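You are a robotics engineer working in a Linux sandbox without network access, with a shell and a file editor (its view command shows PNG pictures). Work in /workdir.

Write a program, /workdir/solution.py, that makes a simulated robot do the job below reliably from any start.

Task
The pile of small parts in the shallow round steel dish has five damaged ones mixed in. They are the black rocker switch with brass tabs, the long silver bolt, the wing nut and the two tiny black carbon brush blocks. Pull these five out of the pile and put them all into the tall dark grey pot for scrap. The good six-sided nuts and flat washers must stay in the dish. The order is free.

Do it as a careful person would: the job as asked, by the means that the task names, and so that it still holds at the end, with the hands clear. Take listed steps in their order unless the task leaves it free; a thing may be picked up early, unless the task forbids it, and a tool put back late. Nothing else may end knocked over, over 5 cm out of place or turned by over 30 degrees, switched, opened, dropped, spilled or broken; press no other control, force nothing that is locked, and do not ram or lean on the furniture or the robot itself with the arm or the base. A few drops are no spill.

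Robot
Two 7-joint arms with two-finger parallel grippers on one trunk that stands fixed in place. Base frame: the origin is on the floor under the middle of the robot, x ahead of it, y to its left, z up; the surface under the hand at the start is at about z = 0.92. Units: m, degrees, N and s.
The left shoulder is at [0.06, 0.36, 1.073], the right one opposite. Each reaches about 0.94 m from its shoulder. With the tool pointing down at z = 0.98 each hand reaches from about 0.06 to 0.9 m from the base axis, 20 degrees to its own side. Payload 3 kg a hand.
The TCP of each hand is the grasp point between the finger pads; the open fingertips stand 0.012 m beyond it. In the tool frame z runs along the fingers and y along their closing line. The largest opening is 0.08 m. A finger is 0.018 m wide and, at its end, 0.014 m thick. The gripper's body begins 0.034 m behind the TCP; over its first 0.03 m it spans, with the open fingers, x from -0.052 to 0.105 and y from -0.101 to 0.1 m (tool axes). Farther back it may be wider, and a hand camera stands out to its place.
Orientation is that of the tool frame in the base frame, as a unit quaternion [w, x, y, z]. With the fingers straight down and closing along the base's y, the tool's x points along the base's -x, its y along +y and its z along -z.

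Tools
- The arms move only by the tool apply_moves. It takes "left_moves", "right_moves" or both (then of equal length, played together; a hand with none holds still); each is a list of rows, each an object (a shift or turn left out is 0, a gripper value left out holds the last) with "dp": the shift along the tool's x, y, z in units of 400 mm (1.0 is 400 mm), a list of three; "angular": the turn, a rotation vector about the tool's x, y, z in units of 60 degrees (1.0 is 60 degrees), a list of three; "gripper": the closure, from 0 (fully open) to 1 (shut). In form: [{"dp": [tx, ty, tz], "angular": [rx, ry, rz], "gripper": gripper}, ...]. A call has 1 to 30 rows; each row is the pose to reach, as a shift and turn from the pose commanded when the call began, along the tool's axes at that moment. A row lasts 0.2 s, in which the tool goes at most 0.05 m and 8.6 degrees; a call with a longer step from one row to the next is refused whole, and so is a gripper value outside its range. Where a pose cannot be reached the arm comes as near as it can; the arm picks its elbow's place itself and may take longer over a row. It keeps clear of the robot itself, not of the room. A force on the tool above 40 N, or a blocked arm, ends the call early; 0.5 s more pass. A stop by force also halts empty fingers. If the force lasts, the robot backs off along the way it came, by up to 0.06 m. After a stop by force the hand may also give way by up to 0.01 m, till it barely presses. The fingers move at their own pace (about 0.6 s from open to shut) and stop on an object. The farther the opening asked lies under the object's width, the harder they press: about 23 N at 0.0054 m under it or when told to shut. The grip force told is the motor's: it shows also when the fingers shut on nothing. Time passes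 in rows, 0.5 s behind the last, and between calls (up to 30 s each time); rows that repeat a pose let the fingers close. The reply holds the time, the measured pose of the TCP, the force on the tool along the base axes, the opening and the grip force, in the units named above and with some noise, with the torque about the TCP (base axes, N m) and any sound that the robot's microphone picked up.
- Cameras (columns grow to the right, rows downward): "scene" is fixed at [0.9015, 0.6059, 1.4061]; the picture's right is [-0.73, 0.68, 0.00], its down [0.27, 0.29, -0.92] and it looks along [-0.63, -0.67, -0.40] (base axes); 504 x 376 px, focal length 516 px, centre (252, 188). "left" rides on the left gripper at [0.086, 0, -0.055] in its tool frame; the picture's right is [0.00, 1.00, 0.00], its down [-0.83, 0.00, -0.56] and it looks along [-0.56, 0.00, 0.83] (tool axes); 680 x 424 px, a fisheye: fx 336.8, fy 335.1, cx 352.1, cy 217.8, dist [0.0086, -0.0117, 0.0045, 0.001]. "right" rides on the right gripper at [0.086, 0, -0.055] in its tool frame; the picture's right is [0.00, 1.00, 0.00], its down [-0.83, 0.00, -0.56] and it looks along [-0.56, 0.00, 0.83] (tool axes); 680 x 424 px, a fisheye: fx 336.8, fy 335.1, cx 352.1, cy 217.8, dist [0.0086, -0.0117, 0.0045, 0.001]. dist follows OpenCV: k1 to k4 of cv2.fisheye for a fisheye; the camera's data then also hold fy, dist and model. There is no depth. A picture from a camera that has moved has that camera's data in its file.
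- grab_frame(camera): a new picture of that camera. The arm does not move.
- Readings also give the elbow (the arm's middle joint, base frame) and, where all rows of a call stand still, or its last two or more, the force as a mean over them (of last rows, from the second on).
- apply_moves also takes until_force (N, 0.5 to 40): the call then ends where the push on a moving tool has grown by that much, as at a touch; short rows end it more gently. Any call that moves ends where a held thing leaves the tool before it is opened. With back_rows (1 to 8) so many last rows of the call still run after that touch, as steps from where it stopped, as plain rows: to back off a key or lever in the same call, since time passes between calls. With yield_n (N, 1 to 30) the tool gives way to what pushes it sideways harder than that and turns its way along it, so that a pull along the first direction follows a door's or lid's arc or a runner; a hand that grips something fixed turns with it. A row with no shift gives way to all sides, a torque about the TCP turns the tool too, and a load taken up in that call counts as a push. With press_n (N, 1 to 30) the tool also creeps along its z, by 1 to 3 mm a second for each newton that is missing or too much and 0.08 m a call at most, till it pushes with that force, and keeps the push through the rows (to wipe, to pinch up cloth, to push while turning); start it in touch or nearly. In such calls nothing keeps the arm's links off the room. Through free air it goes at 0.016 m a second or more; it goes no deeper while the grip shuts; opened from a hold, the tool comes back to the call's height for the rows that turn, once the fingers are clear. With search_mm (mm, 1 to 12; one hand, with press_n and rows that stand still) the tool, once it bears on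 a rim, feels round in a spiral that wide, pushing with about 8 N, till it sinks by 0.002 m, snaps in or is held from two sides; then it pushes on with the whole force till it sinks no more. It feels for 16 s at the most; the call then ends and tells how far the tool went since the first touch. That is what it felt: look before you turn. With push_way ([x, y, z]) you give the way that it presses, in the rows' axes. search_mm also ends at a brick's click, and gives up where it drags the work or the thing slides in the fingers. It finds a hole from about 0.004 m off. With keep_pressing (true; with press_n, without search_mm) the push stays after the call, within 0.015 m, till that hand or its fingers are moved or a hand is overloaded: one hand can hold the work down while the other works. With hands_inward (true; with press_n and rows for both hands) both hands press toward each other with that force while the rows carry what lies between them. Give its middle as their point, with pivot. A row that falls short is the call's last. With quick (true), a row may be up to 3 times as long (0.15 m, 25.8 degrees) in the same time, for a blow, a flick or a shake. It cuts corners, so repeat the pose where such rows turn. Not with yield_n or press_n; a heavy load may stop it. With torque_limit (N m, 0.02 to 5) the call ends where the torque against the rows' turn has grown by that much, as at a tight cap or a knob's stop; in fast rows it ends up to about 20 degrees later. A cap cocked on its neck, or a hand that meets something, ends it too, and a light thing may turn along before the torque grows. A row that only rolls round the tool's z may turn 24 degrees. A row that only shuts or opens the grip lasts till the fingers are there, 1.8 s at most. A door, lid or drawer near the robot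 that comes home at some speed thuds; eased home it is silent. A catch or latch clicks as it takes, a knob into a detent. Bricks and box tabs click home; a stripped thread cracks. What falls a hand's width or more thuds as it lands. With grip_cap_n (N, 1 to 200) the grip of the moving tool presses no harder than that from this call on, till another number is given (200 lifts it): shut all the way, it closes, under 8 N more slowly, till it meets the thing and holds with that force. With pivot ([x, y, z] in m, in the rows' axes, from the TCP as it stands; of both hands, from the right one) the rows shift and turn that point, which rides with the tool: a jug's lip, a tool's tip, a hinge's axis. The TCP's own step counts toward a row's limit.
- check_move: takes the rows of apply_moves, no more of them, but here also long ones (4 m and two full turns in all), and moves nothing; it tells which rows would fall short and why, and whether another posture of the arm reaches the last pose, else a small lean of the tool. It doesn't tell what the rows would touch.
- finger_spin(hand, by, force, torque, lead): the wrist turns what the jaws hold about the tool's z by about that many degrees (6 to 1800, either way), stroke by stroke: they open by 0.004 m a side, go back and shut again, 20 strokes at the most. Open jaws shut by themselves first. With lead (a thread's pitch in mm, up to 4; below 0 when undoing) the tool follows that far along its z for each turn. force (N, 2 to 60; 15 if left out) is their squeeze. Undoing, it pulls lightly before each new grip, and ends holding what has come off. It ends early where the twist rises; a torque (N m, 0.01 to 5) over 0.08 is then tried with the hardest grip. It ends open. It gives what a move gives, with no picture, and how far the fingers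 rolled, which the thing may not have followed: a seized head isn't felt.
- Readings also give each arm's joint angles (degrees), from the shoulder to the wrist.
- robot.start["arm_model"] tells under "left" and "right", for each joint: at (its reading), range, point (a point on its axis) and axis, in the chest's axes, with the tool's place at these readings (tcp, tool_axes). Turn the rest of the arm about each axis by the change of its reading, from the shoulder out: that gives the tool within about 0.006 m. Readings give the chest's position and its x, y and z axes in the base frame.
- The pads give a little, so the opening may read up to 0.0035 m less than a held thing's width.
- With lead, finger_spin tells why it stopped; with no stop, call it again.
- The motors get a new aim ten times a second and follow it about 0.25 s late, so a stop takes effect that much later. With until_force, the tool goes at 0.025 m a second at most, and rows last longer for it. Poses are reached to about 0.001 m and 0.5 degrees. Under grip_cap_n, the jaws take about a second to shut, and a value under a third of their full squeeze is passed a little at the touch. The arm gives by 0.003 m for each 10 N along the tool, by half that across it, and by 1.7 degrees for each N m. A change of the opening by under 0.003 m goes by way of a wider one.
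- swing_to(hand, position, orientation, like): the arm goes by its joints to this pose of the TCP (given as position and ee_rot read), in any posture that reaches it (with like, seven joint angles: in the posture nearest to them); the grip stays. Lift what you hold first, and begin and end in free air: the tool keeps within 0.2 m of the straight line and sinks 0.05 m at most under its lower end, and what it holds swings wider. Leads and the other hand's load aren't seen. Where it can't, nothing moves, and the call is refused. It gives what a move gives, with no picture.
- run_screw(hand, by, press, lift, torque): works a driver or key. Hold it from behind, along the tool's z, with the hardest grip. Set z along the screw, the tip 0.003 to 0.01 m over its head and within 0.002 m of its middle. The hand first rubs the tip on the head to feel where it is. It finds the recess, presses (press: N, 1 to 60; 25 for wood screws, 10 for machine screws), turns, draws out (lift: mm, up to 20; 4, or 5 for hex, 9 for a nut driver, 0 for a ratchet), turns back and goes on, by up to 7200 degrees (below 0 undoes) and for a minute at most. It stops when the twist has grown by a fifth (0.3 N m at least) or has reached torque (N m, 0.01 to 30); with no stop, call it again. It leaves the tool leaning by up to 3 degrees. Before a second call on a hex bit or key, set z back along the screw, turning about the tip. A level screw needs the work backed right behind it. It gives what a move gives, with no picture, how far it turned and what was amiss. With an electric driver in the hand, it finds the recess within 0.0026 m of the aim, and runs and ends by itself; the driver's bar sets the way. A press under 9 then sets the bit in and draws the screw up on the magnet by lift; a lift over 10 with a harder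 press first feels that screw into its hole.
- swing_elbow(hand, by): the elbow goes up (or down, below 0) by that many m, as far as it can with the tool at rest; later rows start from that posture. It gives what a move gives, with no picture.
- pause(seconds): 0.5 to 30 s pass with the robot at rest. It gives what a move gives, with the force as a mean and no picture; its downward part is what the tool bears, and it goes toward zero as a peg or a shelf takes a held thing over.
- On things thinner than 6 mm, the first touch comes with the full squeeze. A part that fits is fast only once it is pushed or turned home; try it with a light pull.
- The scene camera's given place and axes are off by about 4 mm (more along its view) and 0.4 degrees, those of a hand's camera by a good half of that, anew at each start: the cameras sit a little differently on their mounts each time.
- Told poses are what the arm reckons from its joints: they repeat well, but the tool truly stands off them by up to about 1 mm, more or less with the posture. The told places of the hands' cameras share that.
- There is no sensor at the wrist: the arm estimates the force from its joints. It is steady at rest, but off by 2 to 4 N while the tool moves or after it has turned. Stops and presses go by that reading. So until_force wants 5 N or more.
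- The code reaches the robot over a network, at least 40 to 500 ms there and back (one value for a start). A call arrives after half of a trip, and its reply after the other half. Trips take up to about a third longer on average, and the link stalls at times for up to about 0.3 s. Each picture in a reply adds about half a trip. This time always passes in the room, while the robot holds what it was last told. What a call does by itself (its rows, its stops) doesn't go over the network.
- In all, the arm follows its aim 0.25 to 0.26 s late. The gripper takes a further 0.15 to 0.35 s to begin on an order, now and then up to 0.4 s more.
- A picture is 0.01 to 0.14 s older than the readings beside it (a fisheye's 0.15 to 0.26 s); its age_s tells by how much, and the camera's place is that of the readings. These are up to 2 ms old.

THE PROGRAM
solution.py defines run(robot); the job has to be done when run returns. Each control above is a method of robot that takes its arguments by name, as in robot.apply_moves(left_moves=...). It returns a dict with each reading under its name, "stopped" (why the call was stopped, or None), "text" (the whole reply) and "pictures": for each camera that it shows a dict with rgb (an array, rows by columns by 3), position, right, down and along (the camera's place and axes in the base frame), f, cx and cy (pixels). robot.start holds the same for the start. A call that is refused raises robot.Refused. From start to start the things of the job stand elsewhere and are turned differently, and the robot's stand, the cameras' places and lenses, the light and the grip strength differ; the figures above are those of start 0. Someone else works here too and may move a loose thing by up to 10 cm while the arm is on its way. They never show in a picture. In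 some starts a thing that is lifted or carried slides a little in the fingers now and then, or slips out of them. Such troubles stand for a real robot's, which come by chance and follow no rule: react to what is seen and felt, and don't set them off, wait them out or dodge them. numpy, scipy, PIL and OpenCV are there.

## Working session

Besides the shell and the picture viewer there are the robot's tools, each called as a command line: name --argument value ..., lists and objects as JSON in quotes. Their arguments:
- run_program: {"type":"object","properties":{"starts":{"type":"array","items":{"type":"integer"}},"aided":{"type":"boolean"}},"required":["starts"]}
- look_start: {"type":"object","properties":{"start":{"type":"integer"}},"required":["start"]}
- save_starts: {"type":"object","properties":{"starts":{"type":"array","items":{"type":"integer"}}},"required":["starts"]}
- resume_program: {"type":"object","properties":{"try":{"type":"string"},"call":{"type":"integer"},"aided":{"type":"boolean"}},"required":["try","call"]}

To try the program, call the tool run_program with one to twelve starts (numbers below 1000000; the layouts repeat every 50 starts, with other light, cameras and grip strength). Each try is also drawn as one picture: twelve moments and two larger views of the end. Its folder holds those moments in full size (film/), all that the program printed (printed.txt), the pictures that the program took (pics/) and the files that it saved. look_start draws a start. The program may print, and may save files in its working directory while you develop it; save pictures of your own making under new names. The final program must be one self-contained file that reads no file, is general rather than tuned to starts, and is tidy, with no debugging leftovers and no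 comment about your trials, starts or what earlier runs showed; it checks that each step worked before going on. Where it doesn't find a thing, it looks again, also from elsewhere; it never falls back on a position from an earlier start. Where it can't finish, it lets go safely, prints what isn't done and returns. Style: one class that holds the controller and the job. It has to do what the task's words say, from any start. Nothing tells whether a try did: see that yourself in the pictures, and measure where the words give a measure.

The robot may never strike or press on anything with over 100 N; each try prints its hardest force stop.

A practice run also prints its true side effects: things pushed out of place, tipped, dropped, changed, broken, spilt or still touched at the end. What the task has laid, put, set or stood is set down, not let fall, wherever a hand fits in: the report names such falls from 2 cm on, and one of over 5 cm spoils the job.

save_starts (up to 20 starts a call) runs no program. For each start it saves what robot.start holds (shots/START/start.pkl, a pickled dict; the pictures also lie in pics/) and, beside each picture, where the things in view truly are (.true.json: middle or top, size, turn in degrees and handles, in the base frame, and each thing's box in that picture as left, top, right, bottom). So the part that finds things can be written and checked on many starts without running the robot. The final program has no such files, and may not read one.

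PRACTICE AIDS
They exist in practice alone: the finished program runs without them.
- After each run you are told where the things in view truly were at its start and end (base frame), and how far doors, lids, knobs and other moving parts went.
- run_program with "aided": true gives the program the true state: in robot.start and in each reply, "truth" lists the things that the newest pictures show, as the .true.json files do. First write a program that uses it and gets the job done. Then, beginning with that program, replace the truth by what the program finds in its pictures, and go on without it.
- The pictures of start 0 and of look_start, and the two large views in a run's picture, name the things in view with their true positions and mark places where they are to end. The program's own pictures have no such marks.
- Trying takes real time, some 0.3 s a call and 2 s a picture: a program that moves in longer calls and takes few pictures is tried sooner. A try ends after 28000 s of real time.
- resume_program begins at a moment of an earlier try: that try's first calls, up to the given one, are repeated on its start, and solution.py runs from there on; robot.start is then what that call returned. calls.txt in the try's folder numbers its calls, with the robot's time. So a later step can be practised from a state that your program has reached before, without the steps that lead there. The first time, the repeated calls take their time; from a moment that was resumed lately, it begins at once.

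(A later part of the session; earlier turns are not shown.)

run_program --starts '[1,4,7,9,11,20,22,27,33,36,47,48]' --aided true

```text
start 1: the program ran to its end; ended at 488 s after 201 calls; force stops 0; side effects: none; picture: runs/018_start1/film.png
truly, at the start (base frame, m): spare switch middle [0.502, -0.08, 0.941], turned 90.0 degrees; steel quench pot middle [0.35, 0.255, 0.968], turned -2.0 degrees; bolt middle [0.569, -0.048, 0.943], turned 88.0 degrees; worn carbon brush middle [0.486, -0.076, 0.941], turned 91.0 degrees; used carbon brush middle [0.492, -0.017, 0.942], turned 90.0 degrees; wing nut middle [0.472, -0.05, 0.944], turned 90.0 degrees; nut middle [0.538, -0.095, 0.938], turned 90.0 degrees; spare switch rocker middle [0.513, -0.08, 0.941], turned to -10.0 degrees (shut -10.0, open 10.0); nut middle [0.519, -0.062, 0.938], turned 90.0 degrees; washer middle [0.55, -0.064, 0.935], turned 90.0 degrees; washer middle [0.532, -0.006, 0.935], turned 90.0 degrees; steel parts dish middle [0.52, -0.05, 0.941], turned 90.0 degrees; nut middle [0.519, -0.038, 0.938], turned 90.0 degrees; dusting brush middle [0.66, -0.41, 0.928], turned 98.0 degrees; washer middle [0.55, -0.036, 0.935], turned 90.0 degrees; top right small parts cabinet drawer middle [0.4, -0.644, 1.089], slid to 0.0 (shut 0.0, open 0.125)
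truly, at the end (base frame, m): steel quench pot middle [0.35, 0.255, 0.968], turned -2.0 degrees
truly, parts that move: spare switch rocker turns from -10 (shut) to 10 (open) degrees: -10 at the start, -10 to -10 on the way, -10 at the end; top right small parts cabinet drawer slides from 0 (shut) to 125 (open) mm: 0 at the start, 0 to 0 on the way, 0 at the end; middle right small parts cabinet drawer slides from 0 (shut) to 125 (open) mm: 0 at the start, 0 to 0 on the way, 0 at the end; top middle small parts cabinet drawer slides from 0 (shut) to 125 (open) mm: 0 at the start, 0 to 0 on the way, 0 at the end; brush box flap turns from 0 (shut) to 130 (open) degrees: -0 at the start, -0 to -0 on the way, -0 at the end
Done: the five damaged parts are in the pot.
+win69 stop !!bol83 +bru16 +bol100 +swi48 +bru23 | clock 487.7 cpu 87

start 4: the program ran to its end; ended at 431 s after 200 calls; force stops 0; side effects: none; picture: runs/018_start4/film.png
truly, at the start (base frame, m): spare switch middle [0.452, -0.08, 0.941], turned 90.0 degrees; steel quench pot middle [0.482, 0.103, 0.968], turned -60.0 degrees; bolt middle [0.519, -0.048, 0.943], turned 88.0 degrees; worn carbon brush middle [0.436, -0.076, 0.941], turned 91.0 degrees; used carbon brush middle [0.442, -0.017, 0.942], turned 90.0 degrees; wing nut middle [0.422, -0.05, 0.944], turned 90.0 degrees; grinder plug middle [0.76, 0.259, 0.933], turned 110.0 degrees; pin spanner middle [0.681, 0.093, 0.924], turned 96.0 degrees; combination pliers handle middle [0.747, 0.366, 0.929], turned to 0.0 degrees (shut 0.0, open 32.0); combination pliers middle [0.732, 0.394, 0.929], turned -2.0 degrees; nut middle [0.488, -0.095, 0.938], turned 90.0 degrees; spare switch rocker middle [0.463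, -0.08, 0.941], turned to -10.0 degrees (shut -10.0, open 10.0); nut middle [0.469, -0.062, 0.938], turned 90.0 degrees; washer middle [0.5, -0.064, 0.935], turned 90.0 degrees; steel parts dish middle [0.47, -0.05, 0.941], turned 90.0 degrees; insulating tape middle [0.75, 0.47, 0.929], turned 90.0 degrees
truly, at the end (base frame, m): steel quench pot middle [0.482, 0.105, 0.968], turned -60.0 degrees; steel flat bar middle [0.54, -0.51, 0.924], turned 90.0 degrees
truly, parts that move: combination pliers handle turns from 0 (shut) to 32 (open) degrees: 0 at the start, 0 to 0 on the way, 0 at the end; spare switch rocker turns from -10 (shut) to 10 (open) degrees: -10 at the start, -10 to -10 on the way, -10 at the end; top right small parts cabinet drawer slides from 0 (shut) to 125 (open) mm: 0 at the start, 0 to 0 on the way, 0 at the end; middle right small parts cabinet drawer slides from 0 (shut) to 125 (open) mm: 0 at the start, 0 to 0 on the way, 0 at the end; top middle small parts cabinet drawer slides from 0 (shut) to 125 (open) mm: 0 at the start, 0 to 0 on the way, 0 at the end; bottom right small parts cabinet drawer slides from 0 (shut) to 125 (open) mm: 0 at the start, 0 to 0 on the way, 0 at the end; brush box flap turns from 0 (shut) to 130 (open) degrees: -0 at the start, -0 to -0 on the way, -0 at the end
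Done: the five damaged parts are in the pot.
+win73 +bru24 stop !!bol106 +bol105 +swi48 +bru34 | clock 430.5 cpu 85

start 7: the program ran to its end; ended at 1961 s after 966 calls; force stops 0; side effects: none; picture: runs/018_start7/film.png
truly, at the start (base frame, m): spare switch middle [0.602, -0.23, 0.941], turned 90.0 degrees; steel quench pot middle [0.666, 0.18, 0.968], turned -92.0 degrees; bolt middle [0.669, -0.198, 0.943], turned 88.0 degrees; worn carbon brush middle [0.586, -0.226, 0.941], turned 91.0 degrees; used carbon brush middle [0.592, -0.167, 0.942], turned 90.0 degrees; wing nut middle [0.572, -0.2, 0.944], turned 90.0 degrees; spare switch rocker middle [0.613, -0.23, 0.941], turned to -10.0 degrees (shut -10.0, open 10.0); nut middle [0.638, -0.245, 0.938], turned 90.0 degrees; nut middle [0.619, -0.212, 0.938], turned 90.0 degrees; washer middle [0.632, -0.156, 0.935], turned 90.0 degrees; washer middle [0.65, -0.214, 0.935], turned 90.0 degrees; steel parts dish middle [0.62, -0.2, 0.941], turned 90.0 degrees; nut middle [0.619, -0.188, 0.938], turned 90.0 degrees
truly, at the end (base frame, m): spare switch middle [0.657, 0.191, 0.931], turned 77.0 degrees; steel quench pot middle [0.666, 0.182, 0.968], turned -92.0 degrees; bolt middle [0.683, 0.18, 0.933], turned 67.0 degrees; worn carbon brush middle [0.639, 0.191, 0.927], turned 67.0 degrees; used carbon brush middle [0.692, 0.165, 0.927], turned 19.0 degrees; wing nut middle [0.672, 0.12, 0.925], turned -85.0 degrees
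truly, parts that move: spare switch rocker turns from -10 (shut) to 10 (open) degrees: -10 at the start, -10 to -10 on the way, -10 at the end; combination pliers handle turns from 0 (shut) to 32 (open) degrees: 0 at the start, 0 to 0 on the way, 0 at the end; brush box flap turns from 0 (shut) to 130 (open) degrees: -0 at the start, -0 to -0 on the way, -0 at the end; diagonal pliers handle turns from 0 (shut) to 32 (open) degrees: 0 at the start, 0 to 0 on the way, 0 at the end
Not done; not seen to reach the pot: wing nut
+win60 slip lost +bru16 stop !!bol81 stop !!bol108 +swi46 +bru20 +bol113 Mspa Mbol Mwor Muse Mbol Muse !!win285 Mbol Muse !!win456 Mbol Muse !!win611 Mbol Muse !!win561 Mbol Muse !!win578 Mbol Muse !!win476 Mbol Muse !!win684 Mbol Muse !!win482 Mbol Muse !!win578 Mbol Muse Fwin Mbol Mwor Mspa Mbol Mwor Muse Mbol Muse Fbru Fwas Fwin Mbol Muse Fwas Fwas Fbru Fbru Fwin Fwas Fwas Fwas Fnut Fnut !!win1156 Fbru Fbru Fwas Fnut Fwas Fbru Fwas Fbru Fwin Fwas Fwas Fwas Fwas !!win1205 Fbru Fwas Fbru Fwin Fnut Fnut Fwas !!win1812 Fwas Fbru Fwas Fbru Fwas Fwas Fwin !!win2092 Fbru Fbru Fnut Fnut Fwas Fwin Fbru Fbru Fwin Fnut Fwas !!win3285 Fbru Fbru Fwin Fwas Fbru Fbru Fwas Fwin Fnut Fnut !!win1516 Fwas Fbru Fbru Fwas Fwin Fwas Fwas !!win1683 Fwas Fbru Fbru Fwas Fwas Fwas Fwas Fwin Fnut Fnut !!win1555 | clock 1961.3 cpu 578

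start 9: the program ran to its end; ended at 418 s after 204 calls; force stops 0; side effects: none; picture: runs/018_start9/film.png
truly, at the start (base frame, m): spare switch middle [0.502, -0.08, 0.941], turned 90.0 degrees; steel quench pot middle [0.462, 0.125, 0.968], turned -47.0 degrees; bolt middle [0.569, -0.048, 0.943], turned 88.0 degrees; worn carbon brush middle [0.486, -0.076, 0.941], turned 91.0 degrees; used carbon brush middle [0.492, -0.017, 0.942], turned 90.0 degrees; wing nut middle [0.472, -0.05, 0.944], turned 90.0 degrees; nut middle [0.538, -0.095, 0.938], turned 90.0 degrees; spare switch rocker middle [0.513, -0.08, 0.941], turned to -10.0 degrees (shut -10.0, open 10.0); washer middle [0.55, -0.064, 0.935], turned 90.0 degrees; nut middle [0.519, -0.062, 0.938], turned 90.0 degrees; steel parts dish middle [0.52, -0.05, 0.941], turned 90.0 degrees; washer middle [0.55, -0.036, 0.935], turned 90.0 degrees; nut middle [0.519, -0.038, 0.938], turned 90.0 degrees; flat screwdriver middle [0.759, -0.183, 0.93], turned -70.0 degrees; dusting brush middle [0.66, -0.41, 0.928], turned 98.0 degrees; washer middle [0.532, -0.006, 0.935], turned 90.0 degrees
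truly, at the end (base frame, m): steel quench pot middle [0.462, 0.125, 0.968], turned -47.0 degrees; top right small parts cabinet drawer middle [0.4, -0.644, 1.089], slid to 0.0 (shut 0.0, open 0.125); middle right small parts cabinet drawer middle [0.4, -0.644, 1.018], slid to 0.0 (shut 0.0, open 0.125); top middle small parts cabinet drawer middle [0.4, -0.74, 1.089], slid to 0.0 (shut 0.0, open 0.125); bottom right small parts cabinet drawer middle [0.4, -0.644, 0.948], slid to 0.0 (shut 0.0, open 0.125); middle middle small parts cabinet drawer middle [0.4, -0.74, 1.018], slid to 0.0 (shut 0.0, open 0.125)
truly, parts that move: spare switch rocker turns from -10 (shut) to 10 (open) degrees: -10 at the start, -10 to -10 on the way, -10 at the end; top right small parts cabinet drawer slides from 0 (shut) to 125 (open) mm: 0 at the start, 0 to 0 on the way, 0 at the end; middle right small parts cabinet drawer slides from 0 (shut) to 125 (open) mm: 0 at the start, 0 to 0 on the way, 0 at the end; top middle small parts cabinet drawer slides from 0 (shut) to 125 (open) mm: 0 at the start, 0 to 0 on the way, 0 at the end; bottom right small parts cabinet drawer slides from 0 (shut) to 125 (open) mm: 0 at the start, 0 to 0 on the way, 0 at the end; middle middle small parts cabinet drawer slides from 0 (shut) to 125 (open) mm: 0 at the start, 0 to 0 on the way, 0 at the end; brush box flap turns from 0 (shut) to 130 (open) degrees: -0 at the start, -0 to -0 on the way, -0 at the end
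Done: the five damaged parts are in the pot.
+win72 stop !!bol74 +bru22 +bol97 +swi48 +bru34 | clock 418.0 cpu 91

start 11: the program ran to its end; ended at 356 s after 178 calls; force stops 0; side effects: none; picture: runs/018_start11/film.png
truly, at the start (base frame, m): spare switch middle [0.452, -0.03, 0.941], turned 90.0 degrees; steel quench pot middle [0.419, 0.149, 0.968], turned 21.0 degrees; bolt middle [0.519, 0.002, 0.943], turned 88.0 degrees; worn carbon brush middle [0.436, -0.027, 0.941], turned 91.0 degrees; used carbon brush middle [0.442, 0.033, 0.942], turned 90.0 degrees; wing nut middle [0.422, 0.0, 0.944], turned 90.0 degrees; nut middle [0.488, -0.045, 0.938], turned 90.0 degrees; spare switch rocker middle [0.462, -0.031, 0.941], turned to -10.0 degrees (shut -10.0, open 10.0); nut middle [0.469, -0.012, 0.938], turned 90.0 degrees; washer middle [0.5, -0.014, 0.935], turned 90.0 degrees; steel parts dish middle [0.47, 0.0, 0.941], turned 90.0 degrees; nut middle [0.469, 0.012, 0.938], turned 90.0 degrees; washer middle [0.5, 0.014, 0.935], turned 90.0 degrees; dusting brush middle [0.61, -0.36, 0.928], turned 98.0 degrees; washer middle [0.482, 0.044, 0.935], turned 90.0 degrees; pin spanner middle [0.681, 0.143, 0.924], turned 96.0 degrees
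truly, at the end (base frame, m): steel quench pot middle [0.419, 0.149, 0.968], turned 21.0 degrees; steel flat bar middle [0.54, -0.46, 0.924], turned 90.0 degrees
truly, parts that move: spare switch rocker turns from -10 (shut) to 10 (open) degrees: -10 at the start, -10 to -10 on the way, -10 at the end; top right small parts cabinet drawer slides from 0 (shut) to 125 (open) mm: 0 at the start, 0 to 0 on the way, 0 at the end; middle right small parts cabinet drawer slides from 0 (shut) to 125 (open) mm: 0 at the start, 0 to 0 on the way, 0 at the end; top middle small parts cabinet drawer slides from 0 (shut) to 125 (open) mm: 0 at the start, 0 to 0 on the way, 0 at the end; bottom right small parts cabinet drawer slides from 0 (shut) to 125 (open) mm: 0 at the start, 0 to 0 on the way, 0 at the end; middle middle small parts cabinet drawer slides from 0 (shut) to 125 (open) mm: 0 at the start, 0 to 0 on the way, 0 at the end; brush box flap turns from 0 (shut) to 130 (open) degrees: -0 at the start, -0 to -0 on the way, -0 at the end
Done: the five damaged parts are in the pot.
+bol88 +win86 +bru25 +swi47 +bru24 | clock 356.2 cpu 72

start 20: the program ran to its end; ended at 380 s after 179 calls; force stops 0; side effects: none; picture: runs/018_start20/film.png
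truly, at the start (base frame, m): spare switch middle [0.452, -0.08, 0.941], turned 90.0 degrees; steel quench pot middle [0.299, 0.258, 0.968], turned -135.0 degrees; bolt middle [0.519, -0.048, 0.943], turned 88.0 degrees; worn carbon brush middle [0.436, -0.077, 0.941], turned 91.0 degrees; used carbon brush middle [0.442, -0.017, 0.942], turned 90.0 degrees; wing nut middle [0.422, -0.05, 0.944], turned 90.0 degrees; spare switch rocker middle [0.462, -0.081, 0.941], turned to -10.0 degrees (shut -10.0, open 10.0); nut middle [0.488, -0.095, 0.938], turned 90.0 degrees; nut middle [0.469, -0.062, 0.938], turned 90.0 degrees; washer middle [0.5, -0.064, 0.935], turned 90.0 degrees; nut middle [0.469, -0.038, 0.938], turned 90.0 degrees; steel parts dish middle [0.47, -0.05, 0.941], turned 90.0 degrees; washer middle [0.5, -0.036, 0.935], turned 90.0 degrees; washer middle [0.482, -0.006, 0.935], turned 90.0 degrees; combination pliers handle middle [0.747, 0.366, 0.929], turned to 0.0 degrees (shut 0.0, open 32.0); grinder plug middle [0.76, 0.259, 0.933], turned 110.0 degrees
truly, at the end (base frame, m): steel quench pot middle [0.299, 0.259, 0.968], turned -135.0 degrees; steel flat bar middle [0.54, -0.51, 0.924], turned 90.0 degrees
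truly, parts that move: spare switch rocker turns from -10 (shut) to 10 (open) degrees: -10 at the start, -10 to -10 on the way, -10 at the end; combination pliers handle turns from 0 (shut) to 32 (open) degrees: 0 at the start, 0 to 0 on the way, 0 at the end; middle right small parts cabinet drawer slides from 0 (shut) to 125 (open) mm: 0 at the start, 0 to 0 on the way, 0 at the end; bottom right small parts cabinet drawer slides from 0 (shut) to 125 (open) mm: 0 at the start, 0 to 0 on the way, 0 at the end; brush box flap turns from 0 (shut) to 130 (open) degrees: -0 at the start, -0 to -0 on the way, -0 at the end
Done: the five damaged parts are in the pot.
+win66 +bru16 +bol87 +swi48 +bru26 | clock 379.8 cpu 75

start 22: the program ran to its end; ended at 421 s after 200 calls; force stops 0; side effects: none; picture: runs/018_start22/film.png
truly, at the start (base frame, m): spare switch middle [0.452, -0.08, 0.941], turned 90.0 degrees; steel quench pot middle [0.329, 0.131, 0.968], turned 127.0 degrees; bolt middle [0.519, -0.048, 0.943], turned 88.0 degrees; worn carbon brush middle [0.436, -0.077, 0.941], turned 91.0 degrees; used carbon brush middle [0.442, -0.017, 0.942], turned 90.0 degrees; wing nut middle [0.422, -0.05, 0.944], turned 90.0 degrees; dusting brush middle [0.61, -0.41, 0.928], turned 98.0 degrees; pin spanner middle [0.681, 0.093, 0.924], turned 96.0 degrees; grinder plug middle [0.76, 0.259, 0.933], turned 110.0 degrees; washer middle [0.482, -0.006, 0.935], turned 90.0 degrees; steel flat bar middle [0.54, -0.51, 0.924], turned 90.0 degrees; flat screwdriver middle [0.708, -0.183, 0.93], turned -70.0 degrees; combination pliers handle middle [0.747, 0.366, 0.929], turned to 0.0 degrees (shut 0.0, open 32.0); washer middle [0.5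, -0.036, 0.935], turned 90.0 degrees; nut middle [0.469, -0.038, 0.938], turned 90.0 degrees; combination pliers middle [0.732, 0.393, 0.929], turned -2.0 degrees
truly, at the end (base frame, m): steel quench pot middle [0.329, 0.131, 0.968], turned 127.0 degrees; steel flat bar middle [0.54, -0.51, 0.924], turned 90.0 degrees
truly, parts that move: combination pliers handle turns from 0 (shut) to 32 (open) degrees: 0 at the start, 0 to 0 on the way, 0 at the end; top right small parts cabinet drawer slides from 0 (shut) to 125 (open) mm: 0 at the start, 0 to 0 on the way, 0 at the end; middle right small parts cabinet drawer slides from 0 (shut) to 125 (open) mm: 0 at the start, 0 to 0 on the way, 0 at the end; top middle small parts cabinet drawer slides from 0 (shut) to 125 (open) mm: 0 at the start, 0 to 0 on the way, 0 at the end; bottom right small parts cabinet drawer slides from 0 (shut) to 125 (open) mm: 0 at the start, 0 to 0 on the way, 0 at the end; spare switch rocker turns from -10 (shut) to 10 (open) degrees: -10 at the start, -10 to -10 on the way, -10 at the end; brush box flap turns from 0 (shut) to 130 (open) degrees: -0 at the start, -0 to -0 on the way, -0 at the end; middle middle small parts cabinet drawer slides from 0 (shut) to 125 (open) mm: 0 at the start, 0 to 0 on the way, 0 at the end
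Done: the five damaged parts are in the pot.
+win62 +bru16 stop !!bol90 +bol90 +swi47 +bru23 | clock 421.1 cpu 87

start 27: the program ran to its end; ended at 396 s after 197 calls; force stops 0; side effects: none; picture: runs/018_start27/film.png
truly, at the start (base frame, m): spare switch middle [0.452, -0.08, 0.941], turned 90.0 degrees; steel quench pot middle [0.374, 0.114, 0.968], turned -25.0 degrees; bolt middle [0.519, -0.048, 0.943], turned 88.0 degrees; worn carbon brush middle [0.436, -0.076, 0.941], turned 91.0 degrees; used carbon brush middle [0.442, -0.017, 0.942], turned 90.0 degrees; wing nut middle [0.422, -0.05, 0.944], turned 90.0 degrees; washer middle [0.482, -0.006, 0.935], turned 90.0 degrees; nut middle [0.469, -0.038, 0.938], turned 90.0 degrees; washer middle [0.5, -0.036, 0.935], turned 90.0 degrees; steel parts dish middle [0.47, -0.05, 0.941], turned 90.0 degrees; nut middle [0.469, -0.062, 0.938], turned 90.0 degrees; washer middle [0.5, -0.064, 0.935], turned 90.0 degrees; spare switch rocker middle [0.463, -0.08, 0.941], turned to -10.0 degrees (shut -10.0, open 10.0); nut middle [0.488, -0.095, 0.938], turned 90.0 degrees; pin spanner middle [0.681, 0.093, 0.924], turned 96.0 degrees; dusting brush middle [0.61, -0.41, 0.928], turned 98.0 degrees
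truly, at the end (base frame, m): steel quench pot middle [0.374, 0.114, 0.968], turned -25.0 degrees; top right small parts cabinet drawer middle [0.35, -0.644, 1.089], slid to 0.0 (shut 0.0, open 0.125); middle right small parts cabinet drawer middle [0.35, -0.644, 1.018], slid to 0.0 (shut 0.0, open 0.125); bottom right small parts cabinet drawer middle [0.35, -0.644, 0.948], slid to 0.0 (shut 0.0, open 0.125); middle middle small parts cabinet drawer middle [0.35, -0.74, 1.018], slid to 0.0 (shut 0.0, open 0.125); steel flat bar middle [0.54, -0.51, 0.924], turned 90.0 degrees
truly, parts that move: spare switch rocker turns from -10 (shut) to 10 (open) degrees: -10 at the start, -10 to -9.9 on the way, -9.9 at the end; top right small parts cabinet drawer slides from 0 (shut) to 125 (open) mm: 0 at the start, 0 to 0 on the way, 0 at the end; middle right small parts cabinet drawer slides from 0 (shut) to 125 (open) mm: 0 at the start, 0 to 0 on the way, 0 at the end; top middle small parts cabinet drawer slides from 0 (shut) to 125 (open) mm: 0 at the start, 0 to 0 on the way, 0 at the end; bottom right small parts cabinet drawer slides from 0 (shut) to 125 (open) mm: 0 at the start, 0 to 0 on the way, 0 at the end; brush box flap turns from 0 (shut) to 130 (open) degrees: -0 at the start, -0 to -0 on the way, -0 at the end; middle middle small parts cabinet drawer slides from 0 (shut) to 125 (open) mm: 0 at the start, 0 to 0 on the way, 0 at the end
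Done: the five damaged parts are in the pot.
+win73 stop !!bol69 +bol78 +bru20 +swi45 +bru35 | clock 395.6 cpu 88

start 33: the program ran to its end; ended at 482 s after 228 calls; force stops 0; side effects: none; picture: runs/018_start33/film.png
truly, at the start (base frame, m): spare switch middle [0.452, -0.03, 0.941], turned 90.0 degrees; steel quench pot middle [0.4, 0.183, 0.968], turned 134.0 degrees; bolt middle [0.519, 0.002, 0.943], turned 88.0 degrees; worn carbon brush middle [0.436, -0.027, 0.941], turned 91.0 degrees; used carbon brush middle [0.442, 0.033, 0.942], turned 90.0 degrees; wing nut middle [0.422, 0.0, 0.944], turned 90.0 degrees; nut middle [0.488, -0.045, 0.938], turned 90.0 degrees; dusting brush middle [0.61, -0.36, 0.928], turned 98.0 degrees; spare switch rocker middle [0.462, -0.031, 0.941], turned to -10.0 degrees (shut -10.0, open 10.0); pin spanner middle [0.681, 0.143, 0.924], turned 96.0 degrees; flat screwdriver middle [0.708, -0.133, 0.93], turned -70.0 degrees; washer middle [0.5, -0.014, 0.935], turned 90.0 degrees; nut middle [0.469, -0.012, 0.938], turned 90.0 degrees; grinder plug middle [0.76, 0.309, 0.933], turned 110.0 degrees; steel parts dish middle [0.47, 0.0, 0.941], turned 90.0 degrees; washer middle [0.5, 0.014, 0.935], turned 90.0 degrees
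truly, at the end (base frame, m): steel quench pot middle [0.4, 0.183, 0.968], turned 134.0 degrees; steel flat bar middle [0.54, -0.46, 0.924], turned 90.0 degrees
truly, parts that move: spare switch rocker turns from -10 (shut) to 10 (open) degrees: -10 at the start, -10 to -10 on the way, -10 at the end; middle right small parts cabinet drawer slides from 0 (shut) to 125 (open) mm: 0 at the start, 0 to 0 on the way, 0 at the end; bottom right small parts cabinet drawer slides from 0 (shut) to 125 (open) mm: 0 at the start, 0 to 0 on the way, 0 at the end; combination pliers handle turns from 0 (shut) to 32 (open) degrees: 0 at the start, 0 to 0 on the way, 0 at the end; brush box flap turns from 0 (shut) to 130 (open) degrees: -0 at the start, -0 to -0 on the way, -0 at the end; bottom middle small parts cabinet drawer slides from 0 (shut) to 125 (open) mm: 0 at the start, 0 to 0 on the way, 0 at the end
Done: the five damaged parts are in the pot.
!!win68 +win31 stop !!bol79 +bru21 +bol96 +swi47 +bru20 | clock 481.6 cpu 100

start 36: the program ran to its end; ended at 476 s after 199 calls; force stops 0; side effects: none; picture: runs/018_start36/film.png
truly, at the start (base frame, m): spare switch middle [0.452, -0.13, 0.941], turned 90.0 degrees; steel quench pot middle [0.319, 0.073, 0.968], turned 88.0 degrees; bolt middle [0.519, -0.098, 0.943], turned 88.0 degrees; worn carbon brush middle [0.436, -0.127, 0.941], turned 91.0 degrees; used carbon brush middle [0.442, -0.067, 0.942], turned 90.0 degrees; wing nut middle [0.422, -0.1, 0.944], turned 90.0 degrees; dusting brush middle [0.61, -0.46, 0.928], turned 98.0 degrees; washer middle [0.482, -0.056, 0.935], turned 90.0 degrees; nut middle [0.469, -0.088, 0.938], turned 90.0 degrees; washer middle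 [0.5, -0.086, 0.935], turned 90.0 degrees; steel parts dish middle [0.47, -0.1, 0.941], turned 90.0 degrees; nut middle [0.469, -0.112, 0.938], turned 90.0 degrees; steel flat bar middle [0.54, -0.56, 0.924], turned 90.0 degrees; washer middle [0.5, -0.114, 0.935], turned 90.0 degrees; flat screwdriver middle [0.708, -0.233, 0.93], turned -70.0 degrees; spare switch rocker middle [0.462, -0.131, 0.941], turned to -10.0 degrees (shut -10.0, open 10.0)
truly, at the end (base frame, m): steel quench pot middle [0.319, 0.073, 0.968], turned 88.0 degrees; bottom right small parts cabinet drawer middle [0.35, -0.694, 0.948], slid to 0.0 (shut 0.0, open 0.125)
truly, parts that move: spare switch rocker turns from -10 (shut) to 10 (open) degrees: -10 at the start, -10 to -10 on the way, -10 at the end; top right small parts cabinet drawer slides from 0 (shut) to 125 (open) mm: 0 at the start, 0 to 0 on the way, 0 at the end; middle right small parts cabinet drawer slides from 0 (shut) to 125 (open) mm: 0 at the start, 0 to 0 on the way, 0 at the end; top middle small parts cabinet drawer slides from 0 (shut) to 125 (open) mm: 0 at the start, 0 to 0 on the way, 0 at the end; bottom right small parts cabinet drawer slides from 0 (shut) to 125 (open) mm: 0 at the start, 0 to 0 on the way, 0 at the end; brush box flap turns from 0 (shut) to 130 (open) degrees: -0 at the start, -0 to -0 on the way, -0 at the end
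Done: the five damaged parts are in the pot.
+win60 stop !!bol83 +bru15 +bol112 +swi48 +bru34 | clock 475.5 cpu 88

start 47: the program ran to its end; ended at 444 s after 202 calls; force stops 0; side effects: none; picture: runs/018_start47/film.png
truly, at the start (base frame, m): spare switch middle [0.452, -0.03, 0.941], turned 90.0 degrees; steel quench pot middle [0.303, 0.059, 0.968], turned 126.0 degrees; bolt middle [0.519, 0.002, 0.943], turned 88.0 degrees; worn carbon brush middle [0.436, -0.027, 0.941], turned 91.0 degrees; used carbon brush middle [0.442, 0.033, 0.942], turned 90.0 degrees; wing nut middle [0.422, 0.0, 0.944], turned 90.0 degrees; nut middle [0.488, -0.045, 0.938], turned 90.0 degrees; spare switch rocker middle [0.462, -0.031, 0.941], turned to -10.0 degrees (shut -10.0, open 10.0); washer middle [0.5, -0.014, 0.935], turned 90.0 degrees; nut middle [0.469, -0.012, 0.938], turned 90.0 degrees; steel parts dish middle [0.47, 0.0, 0.941], turned 90.0 degrees; washer middle [0.5, 0.014, 0.935], turned 90.0 degrees; nut middle [0.469, 0.012, 0.938], turned 90.0 degrees; flat screwdriver middle [0.708, -0.133, 0.93], turned -70.0 degrees; washer middle [0.482, 0.044, 0.935], turned 90.0 degrees; dusting brush middle [0.61, -0.36, 0.928], turned 98.0 degrees
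truly, at the end (base frame, m): steel quench pot middle [0.303, 0.059, 0.968], turned 126.0 degrees; top right small parts cabinet drawer middle [0.35, -0.594, 1.089], slid to 0.0 (shut 0.0, open 0.125); middle right small parts cabinet drawer middle [0.35, -0.594, 1.018], slid to 0.0 (shut 0.0, open 0.125); top middle small parts cabinet drawer middle [0.35, -0.69, 1.089], slid to 0.0 (shut 0.0, open 0.125); bottom right small parts cabinet drawer middle [0.35, -0.594, 0.948], slid to 0.0 (shut 0.0, open 0.125); middle middle small parts cabinet drawer middle [0.35, -0.69, 1.018], slid to 0.0 (shut 0.0, open 0.125); top left small parts cabinet drawer middle [0.35, -0.786, 1.089], slid to 0.0 (shut 0.0, open 0.125); steel flat bar middle [0.54, -0.46, 0.924], turned 90.0 degrees; bottom middle small parts cabinet drawer middle [0.35, -0.69, 0.948], slid to 0.0 (shut 0.0, open 0.125)
truly, parts that move: spare switch rocker turns from -10 (shut) to 10 (open) degrees: -10 at the start, -10 to -10 on the way, -10 at the end; top right small parts cabinet drawer slides from 0 (shut) to 125 (open) mm: 0 at the start, 0 to 0 on the way, 0 at the end; middle right small parts cabinet drawer slides from 0 (shut) to 125 (open) mm: 0 at the start, 0 to 0 on the way, 0 at the end; top middle small parts cabinet drawer slides from 0 (shut) to 125 (open) mm: 0 at the start, 0 to 0 on the way, 0 at the end; bottom right small parts cabinet drawer slides from 0 (shut) to 125 (open) mm: 0 at the start, 0 to 0 on the way, 0 at the end; middle middle small parts cabinet drawer slides from 0 (shut) to 125 (open) mm: 0 at the start, 0 to 0 on the way, 0 at the end; brush box flap turns from 0 (shut) to 130 (open) degrees: -0 at the start, -0 to -0 on the way, -0 at the end; bottom middle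 small parts cabinet drawer slides from 0 (shut) to 125 (open) mm: 0 at the start, 0 to 0 on the way, 0 at the end
Done: the five damaged parts are in the pot.
+win69 stop !!bol88 +bru36 +bol105 +swi47 +bru24 | clock 443.4 cpu 86

start 48: the program ran to its end; ended at 447 s after 199 calls; force stops 0; side effects: none; picture: runs/018_start48/film.png
truly, at the start (base frame, m): spare switch middle [0.452, -0.03, 0.941], turned 90.0 degrees; steel quench pot middle [0.476, 0.295, 0.968], turned -41.0 degrees; bolt middle [0.519, 0.002, 0.943], turned 88.0 degrees; worn carbon brush middle [0.436, -0.027, 0.941], turned 91.0 degrees; used carbon brush middle [0.442, 0.033, 0.942], turned 90.0 degrees; wing nut middle [0.422, 0.0, 0.944], turned 90.0 degrees; spare switch rocker middle [0.462, -0.031, 0.941], turned to -10.0 degrees (shut -10.0, open 10.0); nut middle [0.488, -0.045, 0.938], turned 90.0 degrees; nut middle [0.469, -0.012, 0.938], turned 90.0 degrees; grinder plug middle [0.76, 0.309, 0.933], turned 110.0 degrees; washer middle [0.5, -0.014, 0.935], turned 90.0 degrees; nut middle [0.469, 0.012, 0.938], turned 90.0 degrees; steel parts dish middle [0.47, 0.0, 0.941], turned 90.0 degrees; washer middle [0.5, 0.014, 0.935], turned 90.0 degrees; combination pliers handle middle [0.747, 0.416, 0.929], turned to 0.0 degrees (shut 0.0, open 32.0); washer middle [0.482, 0.044, 0.935], turned 90.0 degrees
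truly, at the end (base frame, m): steel quench pot middle [0.476, 0.295, 0.968], turned -41.0 degrees; steel flat bar middle [0.54, -0.46, 0.924], turned 90.0 degrees
truly, parts that move: spare switch rocker turns from -10 (shut) to 10 (open) degrees: -10 at the start, -10 to -10 on the way, -10 at the end; combination pliers handle turns from 0 (shut) to 32 (open) degrees: 0 at the start, 0 to 0 on the way, 0 at the end; top right small parts cabinet drawer slides from 0 (shut) to 125 (open) mm: 0 at the start, 0 to 0 on the way, 0 at the end; middle right small parts cabinet drawer slides from 0 (shut) to 125 (open) mm: 0 at the start, 0 to 0 on the way, 0 at the end; top middle small parts cabinet drawer slides from 0 (shut) to 125 (open) mm: 0 at the start, 0 to 0 on the way, 0 at the end; bottom right small parts cabinet drawer slides from 0 (shut) to 125 (open) mm: 0 at the start, 0 to 0 on the way, 0 at the end; brush box flap turns from 0 (shut) to 130 (open) degrees: -0 at the start, -0 to -0 on the way, -0 at the end
Done: the five damaged parts are in the pot.
+win64 stop !!bol85 +bru16 +bol106 +swi48 +bru28 | clock 446.8 cpu 88
```

```bash
cd /workdir; ls; wc -l src/*; cat mkdev.sh; ls runs | tail -20; nproc
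```

```text
M.pkl
__pycache__
base.py
cal.py
cal005.pkl
cal006.pkl
cam.py
collect.py
data
dev.py
dims.json
ev.py
eye.py
fitdim.py
found.pkl
layouts.npy
m1.py
m2.py
mk.py
mkdev.sh
models.pkl
ov.py
pics
plan.py
pv.py
ring.py
runs
shots
show.py
solution.py
src
start0
t1.py
t2.py
t3.py
t4.py
t5.py
tl.py
truth.py
v
work.py
  195 src/a_head.py
  350 src/b_eye.py
  190 src/c_plan.py
  329 src/d_job.py
   96 src/e_dev.py
    2 src/e_run.py
 1162 total
#!/bin/bash
# usage: mkdev.sh "cfg" | mkdev.sh final
cd /workdir
cat src/a_head.py src/b_eye.py src/c_plan.py src/d_job.py src/e_run.py > work.py
if [ "$1" = final ]; then cp work.py solution.py; else
(cat src/a_head.py src/b_eye.py src/c_plan.py src/d_job.py; sed "s/__CFG__/$1/" src/e_dev.py) > solution.py; fi
python3 -m py_compile solution.py && wc -l solution.py
012_start18
013_start19
013_start21
013_start22
014_start22
015_start18
016_start18
017_start0
018_start1
018_start11
018_start20
018_start22
018_start27
018_start33
018_start36
018_start4
018_start47
018_start48
018_start7
018_start9
2
```

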